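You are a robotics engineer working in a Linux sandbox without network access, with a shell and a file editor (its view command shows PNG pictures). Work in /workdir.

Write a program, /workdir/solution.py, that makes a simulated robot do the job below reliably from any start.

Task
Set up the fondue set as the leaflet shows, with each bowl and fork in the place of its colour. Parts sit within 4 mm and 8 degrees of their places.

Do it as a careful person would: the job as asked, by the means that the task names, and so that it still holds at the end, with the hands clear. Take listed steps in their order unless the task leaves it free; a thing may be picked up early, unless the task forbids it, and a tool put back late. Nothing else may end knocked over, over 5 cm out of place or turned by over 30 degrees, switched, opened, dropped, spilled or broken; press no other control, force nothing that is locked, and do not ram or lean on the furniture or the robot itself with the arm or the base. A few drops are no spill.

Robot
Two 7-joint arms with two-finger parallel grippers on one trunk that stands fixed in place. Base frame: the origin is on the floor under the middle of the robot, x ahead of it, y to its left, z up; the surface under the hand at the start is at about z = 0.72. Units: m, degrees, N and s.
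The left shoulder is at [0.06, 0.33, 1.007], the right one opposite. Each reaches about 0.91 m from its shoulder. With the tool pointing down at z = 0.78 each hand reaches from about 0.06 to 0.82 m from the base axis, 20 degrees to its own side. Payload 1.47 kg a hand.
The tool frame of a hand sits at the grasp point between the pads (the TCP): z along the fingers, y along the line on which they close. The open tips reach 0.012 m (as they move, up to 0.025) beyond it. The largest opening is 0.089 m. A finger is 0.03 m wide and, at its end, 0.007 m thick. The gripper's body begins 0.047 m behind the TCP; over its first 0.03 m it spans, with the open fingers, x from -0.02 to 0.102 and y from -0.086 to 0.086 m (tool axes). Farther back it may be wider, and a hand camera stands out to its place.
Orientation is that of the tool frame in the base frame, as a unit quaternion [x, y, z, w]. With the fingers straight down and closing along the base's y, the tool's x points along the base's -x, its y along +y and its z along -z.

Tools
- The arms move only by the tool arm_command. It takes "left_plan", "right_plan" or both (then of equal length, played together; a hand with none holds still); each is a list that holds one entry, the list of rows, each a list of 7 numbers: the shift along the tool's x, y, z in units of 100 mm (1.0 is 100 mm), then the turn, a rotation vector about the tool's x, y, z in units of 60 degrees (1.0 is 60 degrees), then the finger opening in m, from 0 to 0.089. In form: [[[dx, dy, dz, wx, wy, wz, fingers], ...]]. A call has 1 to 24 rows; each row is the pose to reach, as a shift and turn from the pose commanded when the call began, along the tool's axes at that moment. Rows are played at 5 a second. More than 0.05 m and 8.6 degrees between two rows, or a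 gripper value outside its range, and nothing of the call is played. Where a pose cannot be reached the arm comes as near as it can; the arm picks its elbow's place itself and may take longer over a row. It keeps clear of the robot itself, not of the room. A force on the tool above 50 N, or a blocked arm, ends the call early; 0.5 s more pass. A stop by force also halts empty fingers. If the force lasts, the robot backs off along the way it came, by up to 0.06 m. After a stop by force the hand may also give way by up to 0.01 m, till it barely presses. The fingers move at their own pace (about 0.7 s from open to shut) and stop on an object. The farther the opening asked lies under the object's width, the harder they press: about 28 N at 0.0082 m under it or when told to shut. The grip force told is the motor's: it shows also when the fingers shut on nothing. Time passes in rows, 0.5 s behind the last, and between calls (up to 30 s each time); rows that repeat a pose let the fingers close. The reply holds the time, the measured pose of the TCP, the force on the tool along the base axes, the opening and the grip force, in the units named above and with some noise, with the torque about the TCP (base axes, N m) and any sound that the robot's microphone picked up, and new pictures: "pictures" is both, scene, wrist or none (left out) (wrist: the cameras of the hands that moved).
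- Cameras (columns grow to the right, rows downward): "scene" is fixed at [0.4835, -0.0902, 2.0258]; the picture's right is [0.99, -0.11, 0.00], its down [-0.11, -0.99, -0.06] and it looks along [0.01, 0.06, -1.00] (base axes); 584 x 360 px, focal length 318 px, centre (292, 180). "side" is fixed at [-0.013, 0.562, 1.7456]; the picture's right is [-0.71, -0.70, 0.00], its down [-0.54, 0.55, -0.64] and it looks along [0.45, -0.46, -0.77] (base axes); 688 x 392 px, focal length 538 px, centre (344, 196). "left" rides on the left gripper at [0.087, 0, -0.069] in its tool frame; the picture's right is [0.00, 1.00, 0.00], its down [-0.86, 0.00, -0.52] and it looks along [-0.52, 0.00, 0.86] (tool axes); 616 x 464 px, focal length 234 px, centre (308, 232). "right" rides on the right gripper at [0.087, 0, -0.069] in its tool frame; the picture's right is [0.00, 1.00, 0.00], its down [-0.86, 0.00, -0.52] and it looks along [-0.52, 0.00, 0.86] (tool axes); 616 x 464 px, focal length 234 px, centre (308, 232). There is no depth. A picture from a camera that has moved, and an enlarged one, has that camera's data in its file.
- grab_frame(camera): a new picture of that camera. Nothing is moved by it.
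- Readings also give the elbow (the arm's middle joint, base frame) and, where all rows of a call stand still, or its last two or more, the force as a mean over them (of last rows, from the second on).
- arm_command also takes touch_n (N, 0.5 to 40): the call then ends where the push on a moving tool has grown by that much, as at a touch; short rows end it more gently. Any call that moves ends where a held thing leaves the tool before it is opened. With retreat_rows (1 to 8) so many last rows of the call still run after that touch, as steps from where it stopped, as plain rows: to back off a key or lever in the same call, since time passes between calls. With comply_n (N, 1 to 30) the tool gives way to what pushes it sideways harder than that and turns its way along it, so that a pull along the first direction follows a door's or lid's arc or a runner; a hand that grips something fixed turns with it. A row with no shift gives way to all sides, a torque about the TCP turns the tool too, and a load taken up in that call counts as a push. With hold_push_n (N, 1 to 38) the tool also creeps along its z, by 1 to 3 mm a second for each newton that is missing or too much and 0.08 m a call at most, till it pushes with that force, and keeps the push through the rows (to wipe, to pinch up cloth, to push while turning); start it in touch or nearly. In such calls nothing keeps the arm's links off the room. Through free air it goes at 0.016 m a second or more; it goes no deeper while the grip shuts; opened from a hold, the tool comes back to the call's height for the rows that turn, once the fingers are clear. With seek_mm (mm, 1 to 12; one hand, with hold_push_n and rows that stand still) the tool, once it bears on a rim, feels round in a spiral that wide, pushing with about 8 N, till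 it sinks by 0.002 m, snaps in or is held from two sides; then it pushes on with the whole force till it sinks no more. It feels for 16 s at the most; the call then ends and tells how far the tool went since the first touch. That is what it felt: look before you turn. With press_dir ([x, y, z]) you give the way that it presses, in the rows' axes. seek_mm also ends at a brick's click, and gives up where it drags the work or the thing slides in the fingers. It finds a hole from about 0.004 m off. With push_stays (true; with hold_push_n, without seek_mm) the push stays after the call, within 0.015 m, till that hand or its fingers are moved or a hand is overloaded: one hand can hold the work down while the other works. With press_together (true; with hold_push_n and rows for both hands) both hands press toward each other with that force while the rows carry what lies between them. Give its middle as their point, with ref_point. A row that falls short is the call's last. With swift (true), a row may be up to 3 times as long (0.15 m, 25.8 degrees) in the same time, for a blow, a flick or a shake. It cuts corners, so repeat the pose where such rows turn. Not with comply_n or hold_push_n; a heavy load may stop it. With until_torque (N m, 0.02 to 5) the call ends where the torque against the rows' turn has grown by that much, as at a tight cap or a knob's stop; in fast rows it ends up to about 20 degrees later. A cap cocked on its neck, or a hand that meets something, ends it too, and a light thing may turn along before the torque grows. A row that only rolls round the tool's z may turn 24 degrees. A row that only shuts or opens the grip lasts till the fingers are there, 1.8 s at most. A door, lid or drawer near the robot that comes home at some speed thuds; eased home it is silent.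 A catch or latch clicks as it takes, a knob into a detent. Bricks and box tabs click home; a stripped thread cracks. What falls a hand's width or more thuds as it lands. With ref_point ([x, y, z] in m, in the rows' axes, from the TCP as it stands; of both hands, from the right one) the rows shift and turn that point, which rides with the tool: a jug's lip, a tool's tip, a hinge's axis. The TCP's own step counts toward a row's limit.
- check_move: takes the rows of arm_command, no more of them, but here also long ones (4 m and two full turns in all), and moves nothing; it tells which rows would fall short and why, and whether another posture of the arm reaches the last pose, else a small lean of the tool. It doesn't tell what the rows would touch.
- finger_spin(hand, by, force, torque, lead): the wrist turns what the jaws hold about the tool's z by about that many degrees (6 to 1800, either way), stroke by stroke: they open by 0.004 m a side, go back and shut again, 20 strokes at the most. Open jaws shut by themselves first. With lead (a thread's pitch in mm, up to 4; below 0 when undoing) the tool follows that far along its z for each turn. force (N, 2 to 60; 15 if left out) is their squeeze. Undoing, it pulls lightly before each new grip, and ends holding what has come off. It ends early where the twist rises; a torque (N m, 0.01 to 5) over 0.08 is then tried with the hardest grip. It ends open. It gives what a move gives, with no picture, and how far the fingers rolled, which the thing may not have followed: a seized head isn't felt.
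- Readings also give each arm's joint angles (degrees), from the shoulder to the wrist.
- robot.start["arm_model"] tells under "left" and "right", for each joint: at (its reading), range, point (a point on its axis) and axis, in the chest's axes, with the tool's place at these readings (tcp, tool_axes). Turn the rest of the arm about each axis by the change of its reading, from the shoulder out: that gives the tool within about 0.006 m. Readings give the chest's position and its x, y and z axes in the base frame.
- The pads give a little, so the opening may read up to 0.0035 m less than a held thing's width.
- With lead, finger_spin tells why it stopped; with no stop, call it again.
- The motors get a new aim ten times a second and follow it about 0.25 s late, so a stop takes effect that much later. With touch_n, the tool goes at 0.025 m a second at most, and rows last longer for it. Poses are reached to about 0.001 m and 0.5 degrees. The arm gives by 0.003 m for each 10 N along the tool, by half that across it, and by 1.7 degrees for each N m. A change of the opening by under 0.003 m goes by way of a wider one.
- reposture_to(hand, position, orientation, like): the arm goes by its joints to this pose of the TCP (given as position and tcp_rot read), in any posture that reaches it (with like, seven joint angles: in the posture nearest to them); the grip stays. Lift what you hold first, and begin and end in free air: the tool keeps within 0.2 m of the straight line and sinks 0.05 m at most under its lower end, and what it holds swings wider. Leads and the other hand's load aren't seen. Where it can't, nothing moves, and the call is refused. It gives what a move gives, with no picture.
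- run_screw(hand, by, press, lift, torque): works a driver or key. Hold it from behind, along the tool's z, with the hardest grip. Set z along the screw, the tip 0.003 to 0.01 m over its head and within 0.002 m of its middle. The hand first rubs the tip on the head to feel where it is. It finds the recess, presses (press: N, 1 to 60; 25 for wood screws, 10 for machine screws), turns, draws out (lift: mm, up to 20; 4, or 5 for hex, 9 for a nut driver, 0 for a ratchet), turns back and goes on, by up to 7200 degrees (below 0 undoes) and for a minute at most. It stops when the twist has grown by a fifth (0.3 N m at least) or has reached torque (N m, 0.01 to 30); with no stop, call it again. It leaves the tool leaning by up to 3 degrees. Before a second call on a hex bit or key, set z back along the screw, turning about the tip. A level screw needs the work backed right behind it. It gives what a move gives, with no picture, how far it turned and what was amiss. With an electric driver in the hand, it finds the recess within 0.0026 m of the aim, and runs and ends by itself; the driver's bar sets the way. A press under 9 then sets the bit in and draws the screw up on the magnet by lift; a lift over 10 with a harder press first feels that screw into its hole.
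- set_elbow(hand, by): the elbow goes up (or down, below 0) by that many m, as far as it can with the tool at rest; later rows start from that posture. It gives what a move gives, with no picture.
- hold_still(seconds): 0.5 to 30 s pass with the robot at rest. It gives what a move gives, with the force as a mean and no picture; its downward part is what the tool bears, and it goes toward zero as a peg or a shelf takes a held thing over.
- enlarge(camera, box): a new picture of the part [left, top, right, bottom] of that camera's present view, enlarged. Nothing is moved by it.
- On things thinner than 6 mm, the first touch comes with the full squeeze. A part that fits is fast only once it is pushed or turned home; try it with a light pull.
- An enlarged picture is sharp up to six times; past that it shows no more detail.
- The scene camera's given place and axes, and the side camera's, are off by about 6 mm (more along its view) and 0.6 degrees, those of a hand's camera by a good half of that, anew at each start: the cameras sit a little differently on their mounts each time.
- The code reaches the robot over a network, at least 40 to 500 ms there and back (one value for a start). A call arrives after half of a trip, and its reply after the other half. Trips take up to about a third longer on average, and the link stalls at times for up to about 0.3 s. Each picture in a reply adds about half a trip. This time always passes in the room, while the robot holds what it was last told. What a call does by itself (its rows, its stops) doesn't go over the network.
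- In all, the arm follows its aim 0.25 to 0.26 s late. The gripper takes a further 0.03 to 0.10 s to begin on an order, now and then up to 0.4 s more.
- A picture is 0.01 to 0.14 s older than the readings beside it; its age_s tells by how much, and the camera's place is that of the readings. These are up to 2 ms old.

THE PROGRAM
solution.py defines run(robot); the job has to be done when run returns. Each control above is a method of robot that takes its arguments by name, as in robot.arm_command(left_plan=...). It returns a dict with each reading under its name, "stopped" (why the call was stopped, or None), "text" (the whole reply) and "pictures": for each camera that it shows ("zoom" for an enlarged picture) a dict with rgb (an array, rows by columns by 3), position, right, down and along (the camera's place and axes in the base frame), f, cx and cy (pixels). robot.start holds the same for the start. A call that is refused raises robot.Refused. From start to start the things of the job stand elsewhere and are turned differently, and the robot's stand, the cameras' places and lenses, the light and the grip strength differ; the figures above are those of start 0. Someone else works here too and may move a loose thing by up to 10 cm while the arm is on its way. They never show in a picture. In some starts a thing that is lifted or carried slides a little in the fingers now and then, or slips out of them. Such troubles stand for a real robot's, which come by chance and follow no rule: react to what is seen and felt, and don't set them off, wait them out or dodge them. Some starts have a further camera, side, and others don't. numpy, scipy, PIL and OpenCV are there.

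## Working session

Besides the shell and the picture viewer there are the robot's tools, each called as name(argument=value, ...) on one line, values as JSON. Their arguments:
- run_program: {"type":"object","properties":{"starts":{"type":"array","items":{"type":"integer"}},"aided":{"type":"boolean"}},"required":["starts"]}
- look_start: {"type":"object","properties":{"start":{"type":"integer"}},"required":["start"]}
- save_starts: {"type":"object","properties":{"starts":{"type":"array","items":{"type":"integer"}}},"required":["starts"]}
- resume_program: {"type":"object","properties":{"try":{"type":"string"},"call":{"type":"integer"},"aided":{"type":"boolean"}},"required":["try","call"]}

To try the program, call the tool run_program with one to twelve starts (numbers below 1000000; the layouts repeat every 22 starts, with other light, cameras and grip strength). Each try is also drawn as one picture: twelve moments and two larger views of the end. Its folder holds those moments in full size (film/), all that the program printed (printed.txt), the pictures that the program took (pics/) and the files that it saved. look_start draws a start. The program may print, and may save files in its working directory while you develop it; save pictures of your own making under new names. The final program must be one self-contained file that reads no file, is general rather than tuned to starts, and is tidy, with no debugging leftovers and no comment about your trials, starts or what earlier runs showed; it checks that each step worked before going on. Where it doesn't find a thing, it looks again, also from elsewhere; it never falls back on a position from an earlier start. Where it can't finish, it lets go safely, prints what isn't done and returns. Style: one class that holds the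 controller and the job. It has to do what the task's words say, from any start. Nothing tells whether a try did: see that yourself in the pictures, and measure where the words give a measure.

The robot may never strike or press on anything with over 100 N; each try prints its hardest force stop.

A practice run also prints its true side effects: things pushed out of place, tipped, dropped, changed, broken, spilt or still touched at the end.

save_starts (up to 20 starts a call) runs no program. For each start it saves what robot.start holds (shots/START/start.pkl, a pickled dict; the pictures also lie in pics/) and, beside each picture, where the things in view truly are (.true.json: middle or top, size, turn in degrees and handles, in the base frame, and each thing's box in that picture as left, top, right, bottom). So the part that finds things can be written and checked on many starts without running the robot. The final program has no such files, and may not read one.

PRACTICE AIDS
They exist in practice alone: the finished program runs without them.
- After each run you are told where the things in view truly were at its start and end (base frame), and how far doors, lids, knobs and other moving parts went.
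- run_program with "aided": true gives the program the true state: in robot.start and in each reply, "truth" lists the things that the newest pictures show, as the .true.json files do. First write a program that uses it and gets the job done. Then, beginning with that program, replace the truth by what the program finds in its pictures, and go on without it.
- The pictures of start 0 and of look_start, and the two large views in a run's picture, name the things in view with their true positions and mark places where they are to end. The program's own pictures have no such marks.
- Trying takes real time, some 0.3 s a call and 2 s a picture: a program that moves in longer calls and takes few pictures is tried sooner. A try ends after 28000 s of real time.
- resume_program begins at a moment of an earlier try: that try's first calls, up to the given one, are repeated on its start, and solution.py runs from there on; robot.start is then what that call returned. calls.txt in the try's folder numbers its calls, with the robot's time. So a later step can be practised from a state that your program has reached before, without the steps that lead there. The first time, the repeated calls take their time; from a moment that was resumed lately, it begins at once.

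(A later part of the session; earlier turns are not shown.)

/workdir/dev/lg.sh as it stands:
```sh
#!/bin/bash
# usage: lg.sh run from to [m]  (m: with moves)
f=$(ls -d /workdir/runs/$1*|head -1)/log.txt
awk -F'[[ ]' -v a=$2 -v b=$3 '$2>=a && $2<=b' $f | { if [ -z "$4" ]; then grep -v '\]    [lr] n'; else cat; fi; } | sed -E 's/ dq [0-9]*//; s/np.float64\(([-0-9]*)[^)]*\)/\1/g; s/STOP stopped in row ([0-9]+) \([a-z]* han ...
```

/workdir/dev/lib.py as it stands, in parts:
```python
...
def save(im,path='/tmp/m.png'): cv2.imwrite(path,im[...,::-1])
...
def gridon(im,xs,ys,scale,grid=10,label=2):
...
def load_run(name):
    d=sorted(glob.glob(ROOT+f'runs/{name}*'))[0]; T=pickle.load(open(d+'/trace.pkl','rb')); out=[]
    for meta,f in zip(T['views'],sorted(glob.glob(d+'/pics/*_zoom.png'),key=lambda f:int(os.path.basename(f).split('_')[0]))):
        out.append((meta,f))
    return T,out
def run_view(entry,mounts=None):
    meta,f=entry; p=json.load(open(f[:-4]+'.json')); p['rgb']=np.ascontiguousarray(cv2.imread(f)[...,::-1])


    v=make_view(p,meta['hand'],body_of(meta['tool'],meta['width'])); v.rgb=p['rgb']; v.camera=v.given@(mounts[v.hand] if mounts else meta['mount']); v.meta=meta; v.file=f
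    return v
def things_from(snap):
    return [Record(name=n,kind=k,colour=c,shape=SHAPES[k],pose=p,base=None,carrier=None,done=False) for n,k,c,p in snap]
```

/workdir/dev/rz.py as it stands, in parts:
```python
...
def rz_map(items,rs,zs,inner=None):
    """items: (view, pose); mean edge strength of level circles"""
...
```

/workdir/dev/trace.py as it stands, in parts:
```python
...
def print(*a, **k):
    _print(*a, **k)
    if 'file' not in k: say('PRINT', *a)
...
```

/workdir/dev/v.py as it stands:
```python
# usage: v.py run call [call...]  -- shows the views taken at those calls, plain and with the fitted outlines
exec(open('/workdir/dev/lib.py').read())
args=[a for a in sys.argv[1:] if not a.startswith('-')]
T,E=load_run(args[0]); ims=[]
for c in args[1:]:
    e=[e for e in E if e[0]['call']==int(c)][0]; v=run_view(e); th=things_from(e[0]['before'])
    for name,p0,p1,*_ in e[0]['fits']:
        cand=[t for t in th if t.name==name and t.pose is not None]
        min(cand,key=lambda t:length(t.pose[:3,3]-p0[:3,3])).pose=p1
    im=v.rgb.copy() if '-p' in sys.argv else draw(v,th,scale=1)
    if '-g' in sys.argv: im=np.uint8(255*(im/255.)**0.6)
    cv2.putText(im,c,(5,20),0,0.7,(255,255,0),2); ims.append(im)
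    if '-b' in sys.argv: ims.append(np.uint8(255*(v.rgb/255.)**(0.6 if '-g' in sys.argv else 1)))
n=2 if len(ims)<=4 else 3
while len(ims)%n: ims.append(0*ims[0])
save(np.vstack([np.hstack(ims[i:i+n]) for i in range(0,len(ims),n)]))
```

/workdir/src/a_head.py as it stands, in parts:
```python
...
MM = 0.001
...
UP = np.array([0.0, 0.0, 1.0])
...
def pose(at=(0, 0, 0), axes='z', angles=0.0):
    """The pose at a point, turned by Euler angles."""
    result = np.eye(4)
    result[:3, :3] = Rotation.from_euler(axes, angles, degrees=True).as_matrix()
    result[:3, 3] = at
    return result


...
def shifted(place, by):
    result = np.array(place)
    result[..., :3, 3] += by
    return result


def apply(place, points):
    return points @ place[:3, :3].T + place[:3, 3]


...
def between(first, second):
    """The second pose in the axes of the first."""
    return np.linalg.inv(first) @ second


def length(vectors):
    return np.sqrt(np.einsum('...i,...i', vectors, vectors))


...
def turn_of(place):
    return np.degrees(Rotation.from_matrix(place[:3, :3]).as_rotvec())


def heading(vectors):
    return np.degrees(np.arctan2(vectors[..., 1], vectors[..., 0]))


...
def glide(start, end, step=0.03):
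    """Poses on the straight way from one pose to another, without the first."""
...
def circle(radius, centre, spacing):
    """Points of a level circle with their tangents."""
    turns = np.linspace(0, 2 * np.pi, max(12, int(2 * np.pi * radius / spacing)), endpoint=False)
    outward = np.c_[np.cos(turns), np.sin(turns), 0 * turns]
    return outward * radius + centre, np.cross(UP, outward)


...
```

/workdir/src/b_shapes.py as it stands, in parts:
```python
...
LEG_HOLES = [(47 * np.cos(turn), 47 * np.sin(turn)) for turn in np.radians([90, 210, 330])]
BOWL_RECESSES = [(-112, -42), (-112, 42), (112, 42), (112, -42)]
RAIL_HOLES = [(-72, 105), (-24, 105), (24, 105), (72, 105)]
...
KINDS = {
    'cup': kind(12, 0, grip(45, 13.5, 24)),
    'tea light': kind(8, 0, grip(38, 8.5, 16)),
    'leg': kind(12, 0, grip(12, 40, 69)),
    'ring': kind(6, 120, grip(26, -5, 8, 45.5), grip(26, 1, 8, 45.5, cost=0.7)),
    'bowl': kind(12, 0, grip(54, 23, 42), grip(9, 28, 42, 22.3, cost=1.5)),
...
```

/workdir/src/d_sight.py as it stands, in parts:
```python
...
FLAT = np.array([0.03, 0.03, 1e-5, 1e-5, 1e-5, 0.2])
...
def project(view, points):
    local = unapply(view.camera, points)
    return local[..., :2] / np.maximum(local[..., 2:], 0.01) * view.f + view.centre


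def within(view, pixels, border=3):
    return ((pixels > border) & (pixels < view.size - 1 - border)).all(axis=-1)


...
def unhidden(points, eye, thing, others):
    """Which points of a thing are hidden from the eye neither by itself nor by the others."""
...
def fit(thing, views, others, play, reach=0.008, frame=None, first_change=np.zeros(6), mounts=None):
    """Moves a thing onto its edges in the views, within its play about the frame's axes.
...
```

```bash
cd /workdir && dev/lg.sh 012 262 560 | grep -v 'measure board OK' | grep -v 'search.*False' | sed -E 's/ moved \[[^]]*\]//' | head -90
```

```text
263 set_in True left 2.9
266 measure blue bowl OK 0.83 [0.655 -0.1433 0.7569] tilt 0.6 | err [0. 1.7 3.9] true tilt 0
266 PRINT Setback: the blue bowl does not sit properly.
266 PLAN blue bowl right lean -0 width 54 cost 0.00 to board (112, -42, 12) spin 10
268 measure blue bowl OK 0.85 [0.6569 -0.1455 0.7561] tilt 0.6 | err [1.9 -0.5 3.1] true tilt 0
274 measure blue bowl OK 0.76 [0.6537 -0.1454 0.7888] tilt 1.0 | err [1.7 -0.4 1.8] true tilt 1
276 measure blue bowl OK 0.77 [0.6552 -0.1467 0.774] tilt 0.5 | err [2.2 -0.7 2.] true tilt 0
278 set_in True left 2.0
281 measure blue bowl OK 0.78 [0.6565 -0.1452 0.7562] tilt 0.4 | err [2.5 -0.2 3.2] true tilt 0
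281 PRINT Setback: the blue bowl does not sit properly.
281 PLAN blue bowl right lean -0 width 54 cost 0.01 to board (112, -42, 12) spin 10
283 measure blue bowl OK 0.86 [0.6538 -0.1427 0.7563] tilt 0.6 | err [-0.2 2.3 3.3] true tilt 0
289 measure blue bowl OK 0.71 [0.6549 -0.1464 0.79] tilt 0.9 | err [-0.1 1.6 2.] true tilt 1
291 measure blue bowl OK 0.74 [0.6555 -0.1457 0.7712] tilt 0.6 | err [-0.5 1.3 1.2] true tilt 0
293 set_in True left 1.5
296 measure blue bowl OK 0.80 [0.6546 -0.1427 0.7561] tilt 0.6 | err [-0.4 2.3 3.1] true tilt 0
296 measure blue bowl OK 0.55 [0.6551 -0.1443 0.753] tilt 0.0 | err [0.1 0.7 0.] true tilt 0
296 PLAN green bowl right lean -10 width 54 cost 0.17 to board (112, 42, 12) spin 340
299 measure green bowl OK 0.70 [0.3622 0.0991 0.7433] tilt 0.3 | err [2.2 -0.9 2.3] true tilt 0
303 PRINT Setback: the green bowl slipped out of the fingers.
307 search green bowl True [0.3614 0.1026 0.7458] tilt 0.6 | err [0.4 -1.4 4.8] true tilt 0
307 PLAN green bowl right lean -10 width 54 cost 0.48 to board (112, 42, 12) spin 350
311 measure green bowl OK 0.69 [0.3633 0.102 0.7439] tilt 0.3 | err [2.3 -2. 2.9] true tilt 0
318 measure green bowl OK 0.78 [0.6537 -0.0594 0.7876] tilt 0.7 | err [0.7 -1.4 0.6] true tilt 0
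320 measure green bowl OK 0.79 [0.6559 -0.0599 0.7732] tilt 0.3 | err [0.9 -0.9 1.2] true tilt 0
322 set_in True left 1.2
325 measure green bowl OK 0.81 [0.6575 -0.0629 0.756] tilt 0.5 | err [2.5 -1.9 3.] true tilt 0
325 PRINT Setback: the green bowl does not sit properly.
325 PLAN green bowl right lean -10 width 54 cost 0.29 to board (112, 42, 12) spin 0
327 measure green bowl OK 0.85 [0.6573 -0.0629 0.7558] tilt 0.6 | err [2.3 -1.9 2.8] true tilt 0
333 measure green bowl OK 0.78 [0.6549 -0.0607 0.788] tilt 1.4 | err [0.9 -0.7 1.] true tilt 1
335 measure green bowl OK 0.80 [0.6565 -0.0612 0.7735] tilt 0.3 | err [1.5 -1.2 0.5] true tilt 1
337 set_in True left 1.4
340 measure green bowl OK 0.82 [0.6573 -0.0617 0.7557] tilt 0.5 | err [2.3 -1.7 2.7] true tilt 0
340 measure green bowl OK 0.56 [0.6557 -0.0607 0.753] tilt 0.0 | err [0.7 -0.7 0.] true tilt 0
340 PLAN yellow bowl left lean -10 width 54 cost 0.64 to board (-112, 42, 12) spin 100
345 measure yellow bowl OK 0.76 [0.6458 0.4106 0.7437] tilt 0.6 | err [-1.2 2.6 2.7] true tilt 0
353 measure yellow bowl OK 0.74 [0.434 -0.0552 0.789] tilt 0.8 | err [-2. -1.2 1.] true tilt 0
355 measure yellow bowl OK 0.76 [0.4312 -0.0574 0.7727] tilt 0.1 | err [-1.8 -0.4 1.7] true tilt 0
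361 set_in True left 1.5
364 measure yellow bowl OK 0.81 [0.4287 -0.058 0.7556] tilt 0.3 | err [-2.3 -1. 2.6] true tilt 0
364 PRINT Setback: the yellow bowl does not sit properly.
364 PLAN yellow bowl left lean -0 width 54 cost 0.01 to board (-112, 42, 12) spin 100
366 measure yellow bowl OK 0.88 [0.4316 -0.0593 0.7564] tilt 0.8 | err [0.6 -2.3 3.4] true tilt 0
372 measure yellow bowl OK 0.72 [0.4307 -0.056 0.7883] tilt 1.0 | err [-0.3 -2. 1.3] true tilt 1
374 measure yellow bowl OK 0.76 [0.431 -0.0565 0.7725] tilt 0.2 | err [0. -1.5 1.5] true tilt 0
376 set_in True left 2.0
379 measure yellow bowl OK 0.82 [0.4327 -0.0595 0.756] tilt 0.7 | err [-0.3 -2.5 3.] true tilt 0
379 PRINT Setback: the yellow bowl does not sit properly.
379 PLAN yellow bowl left lean 10 width 54 cost 0.05 to board (-112, 42, 12) spin 100
381 measure yellow bowl OK 0.85 [0.4338 -0.0561 0.7567] tilt 0.5 | err [0.8 0.9 3.7] true tilt 0
387 measure yellow bowl OK 0.78 [0.4309 -0.0587 0.7887] tilt 0.6 | err [1.9 0.3 2.7] true tilt 1
389 measure yellow bowl OK 0.76 [0.4315 -0.057 0.7721] tilt 0.1 | err [1.5 1. 2.1] true tilt 0
391 set_in True left 2.6
394 measure yellow bowl OK 0.81 [0.4327 -0.0566 0.7565] tilt 0.5 | err [1.7 0.4 3.5] true tilt 0
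394 PRINT Setback: the yellow bowl does not sit properly.
394 PLAN yellow bowl left lean -10 width 54 cost 0.05 to board (-112, 42, 12) spin 100
397 measure yellow bowl OK 0.83 [0.4283 -0.0585 0.7558] tilt 0.3 | err [-2.7 -1.5 2.8] true tilt 0
403 measure yellow bowl OK 0.75 [0.4341 -0.0565 0.7877] tilt 1.1 | err [-1.9 -0.5 1.7] true tilt 1
405 measure yellow bowl OK 0.76 [0.4304 -0.0572 0.7731] tilt 0.3 | err [-1.6 -0.2 1.1] true tilt 0
411 set_in True left 1.3
414 measure yellow bowl OK 0.81 [0.4298 -0.0576 0.7553] tilt 0.3 | err [-2.2 -1.6 2.3] true tilt 0
414 measure yellow bowl OK 0.58 [0.4309 -0.0568 0.753] tilt 0.0 | err [-1.1 -0.8 0.] true tilt 0
414 PLAN red bowl left lean -0 width 54 cost 0.03 to board (-112, -42, 12) spin 0
417 measure red bowl FAILED 0.03 [0.499 0.0816 0.7403] tilt 0.6 | err [-53. -7.4 -0.7] true tilt 0
417 PRINT Setback: the red bowl is not where it was.
419 search red bowl True [0.5511 0.0882 0.7465] tilt 0.3 | err [-0.9 -0.8 5.5] true tilt 0
419 PLAN red bowl left lean -0 width 54 cost 0.00 to board (-112, -42, 12) spin 0
421 measure red bowl OK 0.82 [0.5539 0.0902 0.7439] tilt 0.8 | err [1.9 1.2 2.9] true tilt 0
428 measure red bowl OK 0.73 [0.4299 -0.1408 0.7884] tilt 0.7 | err [0.9 0.2 1.4] true tilt 0
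430 measure red bowl OK 0.74 [0.4301 -0.1413 0.7733] tilt 0.1 | err [1.1 0.7 1.3] true tilt 0
432 set_in True left 1.9
435 measure red bowl OK 0.81 [0.4315 -0.1398 0.756] tilt 0.6 | err [1.5 1.2 3.] true tilt 0
435 measure red bowl OK 0.56 [0.4303 -0.1408 0.753] tilt 0.0 | err [0.3 0.2 0.] true tilt 0
435 PLAN blue fork left lean 10 width 13 cost 0.26 to board (72, 105, 32) spin 180
438 measure blue fork OK 0.82 [0.64 0.2951 0.8231] tilt 0.3
445 measure blue fork OK 0.59 [0.6148 0.0025 0.9432] tilt 0.1
447 measure blue fork OK 0.51 [0.6165 0.0028 0.9243] tilt 0.1
449 set_in True left 13.1
452 measure blue fork OK 0.86 [0.6172 0.003 0.83] tilt 0.7
452 measure blue fork OK 0.84 [0.6167 0.0029 0.83] tilt 0.0
452 PLAN green fork left lean -0 width 13 cost 0.23 to board (24, 105, 32) spin 180
454 measure green fork OK 0.64 [0.6382 0.1946 0.823] tilt 1.9 | err [-2.8 -0.4 -1.] true tilt 0
459 PRINT Setback: the green fork slipped out of the fingers.
496 PRINT Setback: the green fork is not to be seen.
531 PRINT Setback: the green fork is not to be seen.
```

```bash
cd /workdir && dev/lg.sh 012 299 305 m; echo; dev/lg.sh 012 436 462 m; sed -n '/^30[0-4] /p;/^45[5-9] /p' runs/012_start0/calls.txt | cut -c1-200
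```

```text
299 measure green bowl OK 0.70 moved [2.3 -0.7 3.5] [0.3622 0.0991 0.7433] tilt 0.3 | err [2.2 -0.9 2.3] true tilt 0
300 r n2 at [0.3632 0.099 0.7995] [-20.6 -10. -0.1] miss [-0.5 0.3 0.4] 0.4 w 67.5 F [0.3, 0.0, 0.2] 
301 r n4 T4 at [0.3638 0.0991 0.7698] [-20. -10.1 -0.2] miss [0.1 0.5 -0.] 0.3 w 67.5 F [1.5, 0.3, 0.4] 
302 r n3 at [0.3636 0.0983 0.7701] [-20. -10.1 -0.] miss [-0.2 -0.8 0.3] 0.1 w 55.4 F [-0.3, 1.5, 0.5] 
303 r n5 T20 at [0.365 0.0987 0.8051] [-19.9 -10. 0.1] miss [1.4 0.4 0.] 0.2 w 0.1 F [-1.0, -0.1, 0.2] STOP stopped in row 5 (right hand): the held thing left the tool; t
303 PRINT Setback: the green bowl slipped out of the fingers.
304 r n24 at [0.3352 -0.437 1.0651] [-26.7 -1.9 0.2] miss [-0.8 1.2 -0.6] 0.3 w 0.1 F [0.0, 0.7, 0.5] 
305 r n6 at [0.3312 -0.5499 1.1205] [-30.2 0.1 -0.1] miss [1.2 0.1 0.5] 0.2 w 0.1 F [-0.4, 1.1, -0.9] 

436 l n24 at [0.5517 0.1107 0.9128] [-39.9 6.4 -0.1] miss [-0.1 -0.4 -1.8] 0.2 w 27.5 F [0.2, -0.5, 0.2] 
437 l n19 at [0.6413 0.2958 0.9605] [-102.5 10.2 -0.3] miss [-0.3 -0.6 1.9] 0.2 w 27.5 F [-0.1, -0.2, 0.0] 
438 measure blue fork OK 0.82 moved [-0.6 0.2 -0.] [0.64 0.2951 0.8231] tilt 0.3
439 l n3 at [0.6394 0.2976 0.9384] [-102.5 10.2 -0.3] miss [-0.6 0.5 -0.3] 0.5 w 27.5 F [-0.3, -0.1, 0.1] 
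440 l n6 T4 at [0.6414 0.2976 0.8928] [-102.6 10.2 0.2] miss [1.2 0.6 0.3] 0.0 w 27.5 F [0.0, -0.5, -0.8] 
441 l n3 at [0.6421 0.2976 0.8928] [-102.7 10.1 0.7] miss [0.7 -0. 0.] 0.5 w 12.8 F [-0.2, 0.3, -0.1] 
442 l n13 T20 at [0.6427 0.2975 1.0033] [-102.7 10.1 0.3] miss [0.6 -0.1 -0.5] 0.4 w 12.8 F [-0.9, 0.5, -0.3] 
443 l n24 at [0.5521 0.1431 1.0058] [-50.3 9.9 0.5] miss [0.8 -0.9 -1.9] 0.4 w 12.8 F [-0.5, 0.7, -0.7] 
444 l n18 at [0.6128 0.0039 1.0124] [-13.4 10. -0.2] miss [-1.6 -0.3 1.7] 0.2 w 12.8 F [-0.3, 0.2, -0.8] 
445 measure board OK 0.61 moved [-0.4 -0.4 -0.] [0.5435 -0.0809 0.779] tilt 0.0 | err [0.5 -0.9 0.] true tilt 0
445 measure blue fork OK 0.59 moved [0.1 -0.3 0.7] [0.6148 0.0025 0.9432] tilt 0.1
446 l n3 at [0.6142 0.0043 0.9934] [-13.8 10. -0.2] miss [0. 0.1 0.4] 0.2 w 12.8 F [-0.1, -0.7, -1.2] 
447 measure board OK 0.61 moved [0. 0.2 -0.] [0.5435 -0.0807 0.779] tilt 0.0 | err [0.5 -0.7 0.] true tilt 0
447 measure blue fork OK 0.51 moved [0.1 -0.1 0.2] [0.6165 0.0028 0.9243] tilt 0.1
448 l n2 at [0.6145 0.005 0.9883] [-13.8 10. -0.2] miss [0.3 0.4 0.5] 0.2 w 12.8 F [0.8, 0.7, -1.4] 
449 l n20 T5 at [0.6149 0.0044 0.9119] [-14.3 10.4 -0.6] miss [0.7 -0.2 17.1] 0.5 w 12.8 F [-0.7, 0.9, 0.0] TOUCH r17
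449 set_in True left 13.1
450 l n3 at [0.6149 0.0044 0.9119] [-14.3 10.4 -0.6] miss [0. -0. -0.] 0.0 w 26.4 F [0.2, -0.1, 0.2] 
451 l n8 at [0.6145 0.0049 0.98] [-14.3 10.4 -0.6] miss [-0.6 -0.1 1.3] 0.0 w 26.4 F [-0.6, -0.3, 0.5] 
452 measure blue fork OK 0.86 moved [0.3 -0.1 0.] [0.6172 0.003 0.83] tilt 0.7
452 measure blue fork OK 0.84 moved [-1.4 -0.3 0.] [0.6167 0.0029 0.83] tilt 0.0
452 PLAN green fork left lean -0 width 13 cost 0.23 to board (24, 105, 32) spin 180
453 l n11 at [0.64 0.1954 0.9568] [-14.1 0.4 0.2] miss [0.2 0.7 0.5] 0.2 w 26.4 F [0.0, -0.6, 0.1] 
454 measure green fork OK 0.64 moved [-2.3 -0.1 -0.1] [0.6382 0.1946 0.823] tilt 1.9 | err [-2.8 -0.4 -1.] true tilt 0
455 l n3 at [0.6407 0.1944 0.9361] [-14.1 -1.9 -0.1] miss [0.2 -0.1 -0.6] 0.1 w 26.4 F [-0.6, -0.4, 0.3] 
456 l n6 T4 at [0.6392 0.1943 0.8891] [-14.1 -1.9 -0.1] miss [-1.2 -0.1 -0.8] 0.1 w 26.4 F [0.7, 0.7, -0.5] 
457 l n3 at [0.6403 0.1948 0.8892] [-14.3 -1.7 -0.4] miss [1.1 0.5 0.1] 0.4 w 12.4 F [1.3, 0.0, -0.5] 
458 l n13 T20 at [0.6413 0.1933 0.9987] [-14.3 -1.9 -0.4] miss [1. -1.5 -1.5] 0.3 w 12.4 F [-0.1, 0.0, -0.1] 
459 l n24 at [0.6135 0.1254 1.0035] [17.9 -1.4 -0.4] miss [30.2 83.8 -2.] 38.9 w 0.0 F [0.5, -0.7, -0.5] STOP stopped in row 13 (left hand): the held thing left the tool;
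459 PRINT Setback: the green fork slipped out of the fingers.
460 l n8 at [0.5736 0.1396 1.0231] [-20.3 9.9 0.] miss [0.5 0.3 1.3] 0.1 w 88.5 F [0.8, 0.1, -0.2] 
461 search green fork False lost
461 search green fork False lost
462 l n13 at [0.5879 0.0904 1.0204] [54.4 9.9 -0.3] miss [0.1 -0.2 -1.4] 0.4 w 88.5 F [-0.1, -0.9, -0.4] 
300 590.7 s arm_command
301 592.7 s arm_command
302 594.2 s arm_command
303 596.6 s arm_command
304 602.0 s arm_command
455 869.9 s arm_command
456 872.5 s arm_command
457 874.1 s arm_command
458 879.3 s arm_command
459 882.3 s arm_command
```

```bash
cd /workdir && python dev/v.py 012 252 261 -b -g; cat dev/rz.py
```

```text
exec(open('/workdir/dev/lib.py').read())
def rz_map(items,rs,zs,inner=None):
    """items: (view, pose); mean edge strength of level circles"""
    acc=np.zeros((len(zs),len(rs))); cnt=acc*0+1e-9
    th=np.linspace(0,2*np.pi,72,endpoint=False); out=np.c_[np.cos(th),np.sin(th),0*th]; tan=np.cross(UP,out)
    for v,P in items:
        for i,z in enumerate(zs):
            pts=apply(P,(rs[:,None,None]*out+UP*z)*MM); px=project(v,pts)
            n=unit(project(v,pts+1e-4*tan@P[:3,:3].T)-px)[...,::-1]*[1,-1]
            a,d=(sample(s,px) for s in v.slopes)
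            r=length(a*n[...,:1]+d*n[...,1:])/sample(v.light,px); w=length(a*n[...,1:]-d*n[...,:1])/sample(v.light,px)
            c=np.maximum(r-1.5*w,0); ok=within(v,px)
            acc[i]+=(c/(c+0.1)*ok).sum(1); cnt[i]+=ok.sum(1)
    return acc/cnt
def show_rz(m,rs,zs,shape,name,scale=10):
    xs,ys=(int(rs[0]),int(rs[-1])),(int(zs[0]),int(zs[-1]))
    im=cv2.applyColorMap(np.uint8(255*np.clip(m/m.max(),0,1)**1.5),cv2.COLORMAP_INFERNO)[::-1,:,::-1]
    st=rs[1]-rs[0]; im=cv2.warpAffine(np.ascontiguousarray(im),np.array([[scale*st,0,0],[0,scale*(zs[1]-zs[0]),0.]]),(int((xs[1]-xs[0])*scale),int((ys[1]-ys[0])*scale)),flags=cv2.INTER_CUBIC)
    so=shape.solids[0]; pr=(so.profile+[0,so.place[2,3]])/MM
    cv2.polylines(im,[np.int32(np.c_[(pr[:,0]-xs[0])*scale,(ys[1]-pr[:,1])*scale])],False,(0,255,0),1)
    im=gridon(im,xs,ys,scale,5,1); cv2.putText(im,name,(30,40),0,0.7,(255,255,255),2)
    from scipy.ndimage import maximum_filter
    pk=np.argwhere((m==maximum_filter(m,7))&(m>0.4*m.max()))
    print(name,[(float(rs[j]),float(zs[i]),round(float(m[i,j]),2)) for i,j in pk])
    return im
if __name__=='__main__':
    items={k:[] for k in ('bowl','pot','cup','tea light','ring','lid')}
    for s in range(11):
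        V,bp=calibrated(s)
        for t in truth(s):
            k=[k for k in items if t['name'].endswith(k)]
            if not k or t['tilt']>0: continue
            k=k[0]; P=pose((*t['centre'][:2],t['foot_top_z'][0]),'z',t['yaw'])
            if k=='pot': P=P@pose((0,0.0315,0))
            th=Record(shape=SHAPES[k],pose=P)
            vs=[v for v in V.values() if within(v,project(v,apply(P,th.shape.skin))).all()]
            if not vs: continue
            fit(th,vs,[],FLAT*[0.02,0.02,1,1,1,0.1],0.002)
            items[k]+=[(v,th.pose) for v in vs]
    ims=[]
    for k,it in items.items():
        rs=np.arange(5,65.01,0.25); zs=np.arange(-5,65.01,0.5)
        ims.append(show_rz(rz_map(it[:40],rs,zs),rs,zs,SHAPES[k],f'{k} {len(it)}'))
    save(mont(ims,3,(600,700)))
```

View /tmp/m.png

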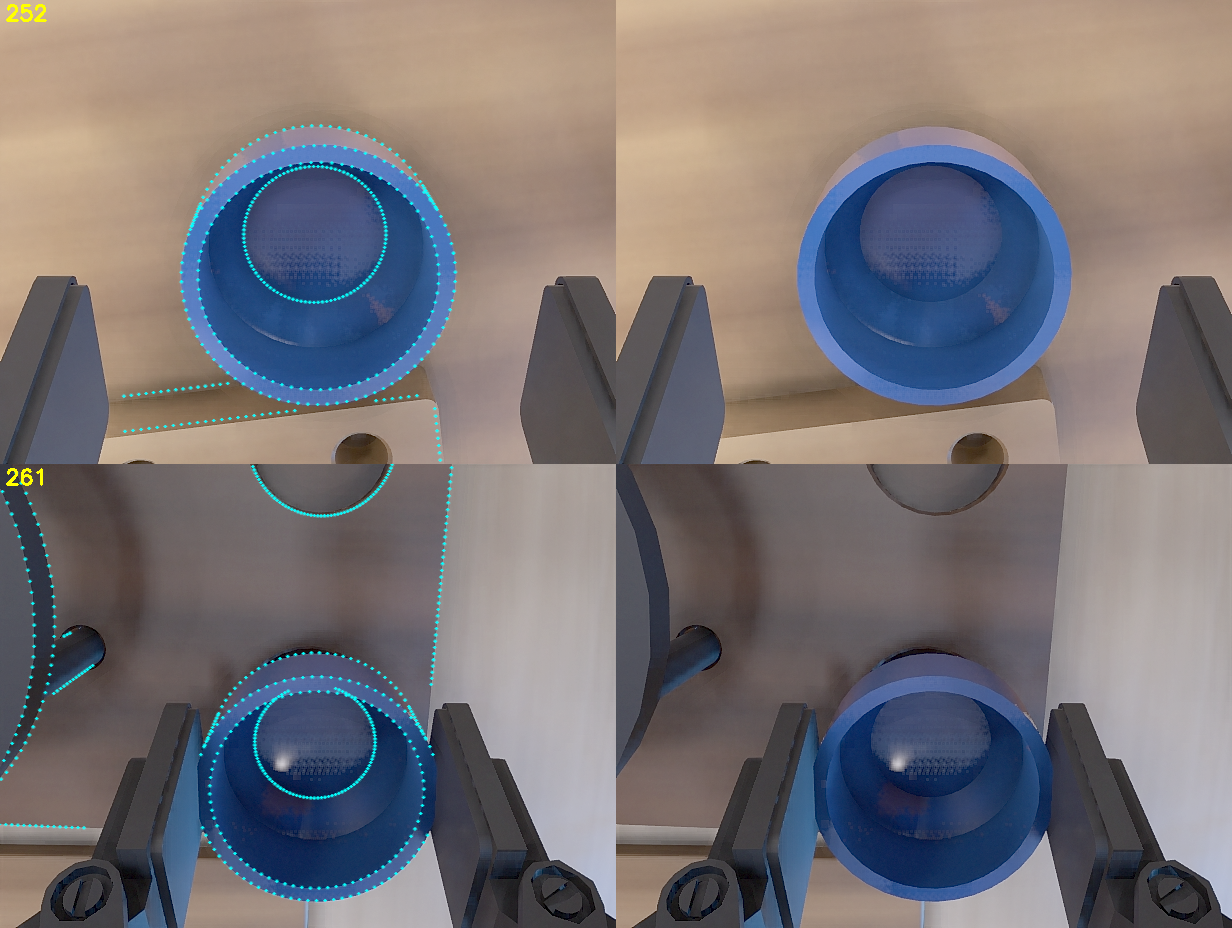

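```bash
cd /workdir && export OMP_NUM_THREADS=1 OPENBLAS_NUM_THREADS=1 && cat > /tmp/a.py <<'EOF'
src=open('/workdir/dev/rz.py').read().split("if __name__")[0]; exec(src)
T,E=load_run('012'); V=[run_view(e,T['mounts']) for e in E if e[0]['call']<455]
th=things_from(T['end']); board=th[0]
close=V[6:12]; fit(board,close,[],FLAT,0.003)
print(board.pose[:3,3],heading(board.pose[:3,0]))
ims=[]
def scan(name,centres,z,rs,zs):
    items=[]
    for c in centres:
        P=board.pose@pose((c[0]*MM,c[1]*MM,0))
        for v in V[6:]:
            p=apply(P,np.array([[0,0,z*MM]]))
            ths=[t for t in things_from(v.meta['before']) if t.pose is not None and t.kind in KINDS]
            ring=circle(rs[-1]*MM,p[0],0.003)[0]
            if within(v,project(v,ring)).all() and length(p[0]-v.camera[:3,3])/v.f<0.0007 and unhidden(ring,v.camera[:3,3],Record(pose=pose(p[0]),shape=Record(middle=np.zeros(3),solids=[],reach=0.03)),ths+[v.body]).all():
                # local centring on the circle pair
                best=None
                for dx,dy in itertools.product(np.arange(-1.2,1.3,0.3),repeat=2):
                    Q=P@pose((dx*MM,dy*MM,0)); m=rz_map([(v,Q)],rs,[z]); sc=(m**3).sum()
                    if best is None or sc>best[0]: best=sc,Q
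                items.append((v,best[1]))
    m=rz_map(items,rs,zs)
    from scipy.ndimage import maximum_filter
    pk=np.argwhere((m==maximum_filter(m,5))&(m>0.5*m.max()))
    print(name,len(items),[(round(float(rs[j]),2),float(zs[i]),round(float(m[i,j]),2)) for i,j in pk])
    im=cv2.applyColorMap(np.uint8(255*np.clip(m/m.max(),0,1)**1.5),cv2.COLORMAP_INFERNO)[::-1,:,::-1]
    ims.append(gridon(cv2.resize(im,None,fx=4,fy=4*2.5,interpolation=cv2.INTER_CUBIC),(int(rs[0]),int(rs[-1])),(int(zs[0]),int(zs[-1])),40,1,1))
scan('cup',[(0,0)],24,np.arange(20,27.01,.1),np.arange(19,28.1,.25))
scan('leg',LEG_HOLES,24,np.arange(4,11.01,.1),np.arange(19,28.1,.25))
scan('bowl',BOWL_RECESSES,24,np.arange(18,25.01,.1),np.arange(19,28.1,.25))
scan('rail',RAIL_HOLES,118,np.arange(2,9.01,.1),np.arange(113,122.1,.25))
save(np.hstack(ims))
EOF
python /tmp/a.py
```

```text
[ 0.54314855 -0.10066096  0.7200039 ] -0.8409327572611529
cup 0 []
leg 19 [(6.3, 24.0, 0.74), (7.2, 25.25, 0.59)]
bowl 2 [(21.0, 23.75, 0.68), (21.9, 25.25, 0.56)]
rail 20 [(3.0, 113.0, 0.37), (5.3, 116.25, 0.48), (4.7, 118.0, 0.51), (5.6, 119.0, 0.53)]/tmp/a.py:26: RuntimeWarning: invalid value encountered in divide
  im=cv2.applyColorMap(np.uint8(255*np.clip(m/m.max(),0,1)**1.5),cv2.COLORMAP_INFERNO)[::-1,:,::-1]
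/tmp/a.py:26: RuntimeWarning: invalid value encountered in cast
  im=cv2.applyColorMap(np.uint8(255*np.clip(m/m.max(),0,1)**1.5),cv2.COLORMAP_INFERNO)[::-1,:,::-1]
```

View /tmp/m.png

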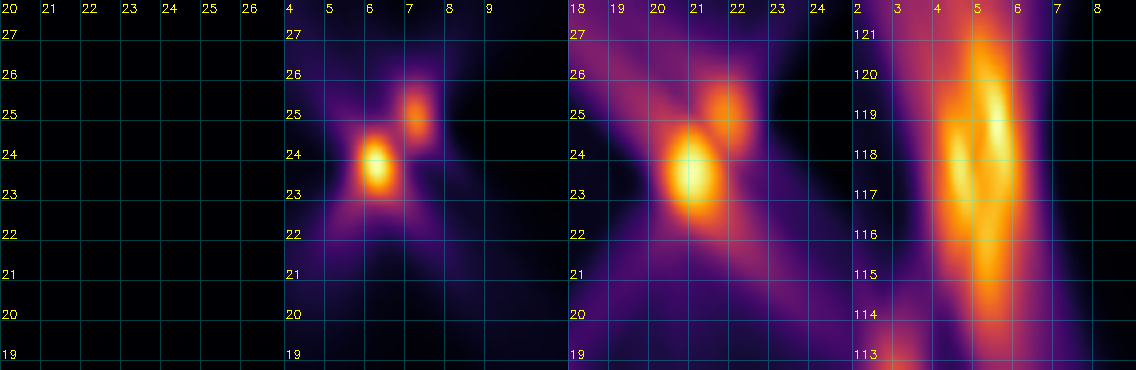

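```bash
cd /workdir && cat > dev/exp_head.py <<'EOF'


import time, json
class X:
    def __init__(s, robot, hand):
        s.robot, s.hand, s.r, s.w = robot, hand, robot.start, 0.0
        s.log = open('log.txt', 'w')
    def say(s, *a): print(*a, file=s.log, flush=True)
    def tool(s):
        T = shifted(np.eye(4), s.r[s.hand + '_position']); T[:3, :3] = Rotation.from_quat(s.r[s.hand + '_tcp_rot']).as_matrix(); return T
    def play(s, poses, pictures='none', **o):
        steps = [between(s.tool(), p) for p in poses]
        rows = [[*(st[:3, 3] / 0.1).tolist(), *(turn_of(st) / 60).tolist(), s.w] for st in steps]
        s.r = s.robot.arm_command(**{s.hand + '_plan': [rows]}, pictures=pictures, **o); return s.r['stopped']
    def go(s, T, step=0.01, **o): P = glide(s.tool(), T, step); return s.play(P + P[-1:], **o)
    def grip(s, w): s.w = w; s.play([s.tool()] * 3)
    def down(s): return (-s.tool()[2, :3]).tolist()
    def truth(s, name):
        t = s.robot.grab_frame(camera=s.hand).get('truth', [])
        c = [x for x in t if x['name'] == name]
        return min(c, key=lambda x: length(np.array(x['centre']) - s.tool()[:3, 3])) if c else None
EOF
cat > /tmp/e.py <<'EOF'
def run(robot):
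    x = X(robot, 'right'); x.say(list(robot.start.keys()))
    R = x.tool(); seated = R.copy(); seated[:3, 3] = (0.5434, -0.1005, 0.7705); depth = 0.012
    def A(top): return x.play([x.tool()] * 10, hold_push_n=4, seek_mm=3, press_dir=x.down())
    def B(top):
        T = x.tool(); th = np.arange(1, 25) * np.radians(50); rs = np.minimum(np.arange(1, 25) * 0.2, 3) * MM
        return x.play([shifted(T, r * np.array([np.cos(t), np.sin(t), 0])) for r, t in zip(rs, th)], hold_push_n=3, press_dir=x.down())
    def C(top): return x.play([shifted(top, -UP * s) for s in np.arange(0.001, 0.0175, 0.001)], touch_n=10, comply_n=1)
    def D(top): return x.play([x.tool()] * 12, hold_push_n=6, comply_n=1, press_dir=x.down())
    for off in [(1.5, 0), (0, 1.5), (-2.2, 0), (1.5, -2)]:
        for f in (A, B, C, D):
            top = shifted(seated, np.r_[np.array(off) * MM, depth + 0.003]); x.go(shifted(top, 0.004 * UP)); x.go(top); t0 = x.r['time_s']; p0 = x.tool()[:3, 3] - seated[:3, 3]
            try: st = f(top)
            except robot.Refused as e: x.say(f.__name__, 'refused', e); continue
            left = x.tool()[:3, 3] - seated[:3, 3]; t = x.truth('candle cup')
            x.say(f.__name__, 'from', (p0 / MM).round(1), 'to', (left / MM).round(1), f"{x.r['time_s'] - t0:.1f}s", 'F', x.r['right_ft_force'], x.r['right_moment'], 'tilt', t and t['tilt'], t and t['centre'], 'STOP', st)
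            if off == (1.5, 0) and f is A: x.say(x.r['text'])
            if left[2] > 0.005:
                x.go(shifted(seated, (depth + 0.004) * UP)); A(None); left = x.tool()[:3, 3] - seated[:3, 3]; x.say('   again', (left / MM).round(1))
            if left[2] < 0.005: x.grip(0.058); x.go(seated); x.grip(0.0)
EOF
cat src/a_head.py dev/exp_head.py /tmp/e.py > solution.py
```

```text
(no output)
```

resume_program(try="012_start0", call=95, aided=true)

```text
start 0: the program ran to its end; ended at 474 s after 116 calls; force stops 3, the hardest at 50 N; side effects: fd cup is still touched; picture: runs/013_start0/film.png
truly, at the start (base frame, m): fondue board middle [0.543, -0.08, 0.779], turned -1.0 degrees; stand leg middle [0.415, 0.195, 0.768], turned -90.0 degrees; stand leg middle [0.47, 0.195, 0.768], turned -90.0 degrees; stand leg middle [0.525, 0.195, 0.768], turned -90.0 degrees; candle cup middle [0.378, -0.539, 0.732], turned 54.0 degrees; tea light middle [0.311, -0.427, 0.728], turned -75.0 degrees; pot ring middle [0.597, -0.278, 0.744], turned -90.0 degrees; fondue pot middle [0.455, -0.31, 0.758], turned 0.0 degrees; fondue lid middle [0.537, -0.471, 0.75], turned -90.0 degrees; red dip bowl middle [0.499, 0.082, 0.741], turned -45.0 degrees; red fondue fork middle [0.64, 0.245, 0.824], turned -90.0 degrees; yellow dip bowl middle [0.647, 0.408, 0.741], turned -33.0 degrees; yellow fondue fork middle [0.64, 0.345, 0.824], turned -90.0 degrees; green dip bowl middle [0.36, 0.1, 0.741], turned -15.0 degrees; green fondue fork middle [0.64, 0.195, 0.824], turned -90.0 degrees; blue dip bowl middle [0.521, 0.252, 0.749], turned -32.0 degrees
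truly, at the end (base frame, m): fondue board middle [0.539, -0.098, 0.779], turned -1.0 degrees; stand leg middle [0.415, 0.195, 0.768], turned -90.0 degrees; stand leg middle [0.47, 0.195, 0.768], turned -90.0 degrees; stand leg middle [0.525, 0.195, 0.768], turned -90.0 degrees; candle cup middle [0.539, -0.119, 0.746], turned 135.0 degrees; tea light middle [0.311, -0.427, 0.728], turned -75.0 degrees; pot ring middle [0.597, -0.278, 0.744], turned -90.0 degrees; fondue pot middle [0.455, -0.31, 0.758], turned 0.0 degrees; fondue lid middle [0.537, -0.471, 0.75], turned -90.0 degrees; red dip bowl middle [0.499, 0.082, 0.741], turned -45.0 degrees; red fondue fork middle [0.64, 0.245, 0.824], turned -90.0 degrees; yellow dip bowl middle [0.647, 0.408, 0.741], turned -33.0 degrees; yellow fondue fork middle [0.64, 0.345, 0.824], turned -90.0 degrees; green dip bowl middle [0.36, 0.1, 0.741], turned -15.0 degrees; green fondue fork middle [0.64, 0.195, 0.824], turned -90.0 degrees; blue dip bowl middle [0.521, 0.252, 0.749], turned -32.0 degrees
```

```bash
cd /workdir; ls runs | tail -1; cat runs/$(ls runs | tail -1)/log.txt | cut -c1-420
```

```text
013_start0
['stopped', 'text', 'time_s', 'left_position', 'left_tcp_rot', 'left_ft_force', 'left_moment', 'left_width', 'left_gripper_force', 'left_joint angles', 'left_elbow', 'right_position', 'right_tcp_rot', 'right_ft_force', 'right_moment', 'right_width', 'right_gripper_force', 'right_joint angles', 'right_elbow', "right joints allow a turn about the tool's z of", 'chest position', 'chest axes', 'truth', 'pictures', 'arm_m
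A from [ 1.9  0.  15.6] to [ 0.5 -0.5  2.4] 4.1s F [0.7, -1.0, 0.2] [-0.01, 0.01, 0.01] tilt 0 [0.544, -0.1, 0.744] STOP stopped in row 10 (right hand): it sank and bears again, or is held from two sides; the commanded pose is now the measured one
time_s: 286.2
left_position: [0.3283, 0.549, 1.1207]
left_tcp_rot: [0.966, 0.259, 0.001, -0.002]
left_ft_force: [0.0, -0.6, -0.8]
left_mean force: [-0.06, 0.09, 0.03]
left_moment: [0.0, 0.02, 0.0]
left_width: 0.0888
left_gripper_force: 0.1
left_joint angles: [-6.3, -27.7, -23.8, 115.2, -11.0, 90.2, 2.3]
left_elbow: [-0.0338, 0.3421, 1.2884]
right_position: [0.5439, -0.101, 0.7729]
right_tcp_rot: [0.997, -0.049, -0.062, -0.012]
right_ft_force: [0.7, -1.0, 0.2]
right_mean force: [-1.38, -0.09, 1.6]
right_moment: [-0.01, 0.01, 0.01]
right_width: 0.045
right_gripper_force: 28.0
right_joint angles: [-0.2, 34.9, 26.8, 106.2, -14.2, 48.8, 38.8]
right_elbow: [0.2634, -0.3071, 1.2204]
right joints allow a turn about the tool's z of: [180.0, -240.0]
the right tool went since the first touch: [-0.0011, -0.0003, -0.0111]
chest position: [0.0001, 0.0002, 1.0069]
chest axes: [[1.0, 0.0, 0.0], [0.0, 1.0, 0.0], [0.0, 0.0, 1.0]]
stopped in row 10 (right hand): it sank and bears again, or is held from two sides; the commanded pose is now the measured one
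B from [ 1.8  0.4 15. ] to [-0.1  0.6  0. ] 5.3s F [0.4, -2.7, -0.8] [-0.06, 0.01, -0.02] tilt 0 [0.543, -0.1, 0.744] STOP None
C from [ 1.9  0.5 15.7] to [-0.5 -0.4  0.5] 3.9s F [-0.3, 0.4, 3.4] [0.01, 0.08, 0.0] tilt 2 [0.543, -0.101, 0.745] STOP None
D from [ 1.7 -0.5 15.4] to [ 1.1 -0.4  0. ] 3.0s F [-0.8, 0.1, 3.9] [0.05, 0.02, -0.03] tilt 0 [0.544, -0.1, 0.744] STOP None
A from [ 0.6  1.9 15. ] to [ 0.2  0.5 -0.8] 6.0s F [0.4, -0.1, -0.2] [-0.01, 0.0, 0.04] tilt 0 [0.543, -0.1, 0.744] STOP stopped in row 10 (right hand): it sank and bears again, or is held from two sides; the commanded pose is now the measured one
B from [-0.5  1.5 15.1] to [0.  0.9 0.1] 5.3s F [1.6, -3.7, 0.2] [-0.04, -0.01, -0.01] tilt 0 [0.543, -0.099, 0.744] STOP None
C from [-0.6  1.9 14.8] to [-0.2  1.  10.1] 2.6s F [-0.7, 0.5, 0.3] [-0.04, 0.0, 0.02] tilt 6 [0.545, -0.099, 0.754] STOP stopped in row 11 (right hand): the force on the tool changed by as much as was asked; the commanded pose now lies on the row's line, as far along as the tool got
   again [-2.1 -0.3  0.4]
D from [-0.5  2.1 15.4] to [0.  0.5 0.4] 2.9s F [0.5, -1.8, 6.3] [-0.2, 0.03, -0.01] tilt 0 [0.543, -0.1, 0.744] STOP None
A from [-2.8  1.1 15.4] to [0.4 0.6 0.6] 3.8s F [0.2, -0.5, 0.9] [-0.02, 0.02, 0.0] tilt 2 [0.543, -0.099, 0.745] STOP stopped in row 10 (right hand): it sank and bears again, or is held from two sides; the commanded pose is now the measured one
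B from [-1.5  0.2 14.2] to [-0.5  0.6  0.3] 5.4s F [3.1, -2.7, 1.2] [-0.1, -0.04, -0.05] tilt 0 [0.543, -0.099, 0.744] STOP None
C from [-2.3  0.3 14.9] to [-2.2  0.6 -0.4] 4.0s F [0.2, -0.2, 2.3] [0.04, 0.07, 0.0] tilt 1 [0.543, -0.1, 0.744] STOP None
D from [-1.8  0.2 16.1] to [-1.1  0.4  3.4] 3.0s F [-0.2, -0.7, 6.3] [-0.01, -0.09, 0.01] tilt 0 [0.543, -0.1, 0.744] STOP None
A from [-1.  -6.3 11.3] to [-2.  -5.2  4.7] 8.6s F [0.1, 0.0, -0.1] [0.02, -0.01, -0.02] tilt 1 [0.537, -0.122, 0.744] STOP stopped in row 10 (right hand): it sank and bears again, or is held from two sides; the commanded pose is now the measured one
B from [ 1.2 -1.9 15.1] to [ 0.3 -2.4  5. ] 5.3s F [-1.1, -4.5, 1.4] [-0.14, -0.01, -0.02] tilt 7 [0.538, -0.12, 0.746] STOP None
   again [-0.3 -2.8  4.7]
C from [ 1.4 -1.9 14.9] to [ 0.7 -1.7  4.9] 4.0s F [-0.1, 0.2, 0.2] [-0.03, -0.02, 0.01] tilt 7 [0.538, -0.12, 0.747] STOP stopped in row 17 (right hand): the force on the tool changed by as much as was asked; the commanded pose now lies on the row's line, as far along as the tool got
D from [ 1.2 -2.1 15.1] to [ 0.5 -1.1  4.6] 3.0s F [0.6, 1.0, 4.1] [-0.03, -0.15, 0.03] tilt 6 [0.539, -0.119, 0.746] STOP None
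```

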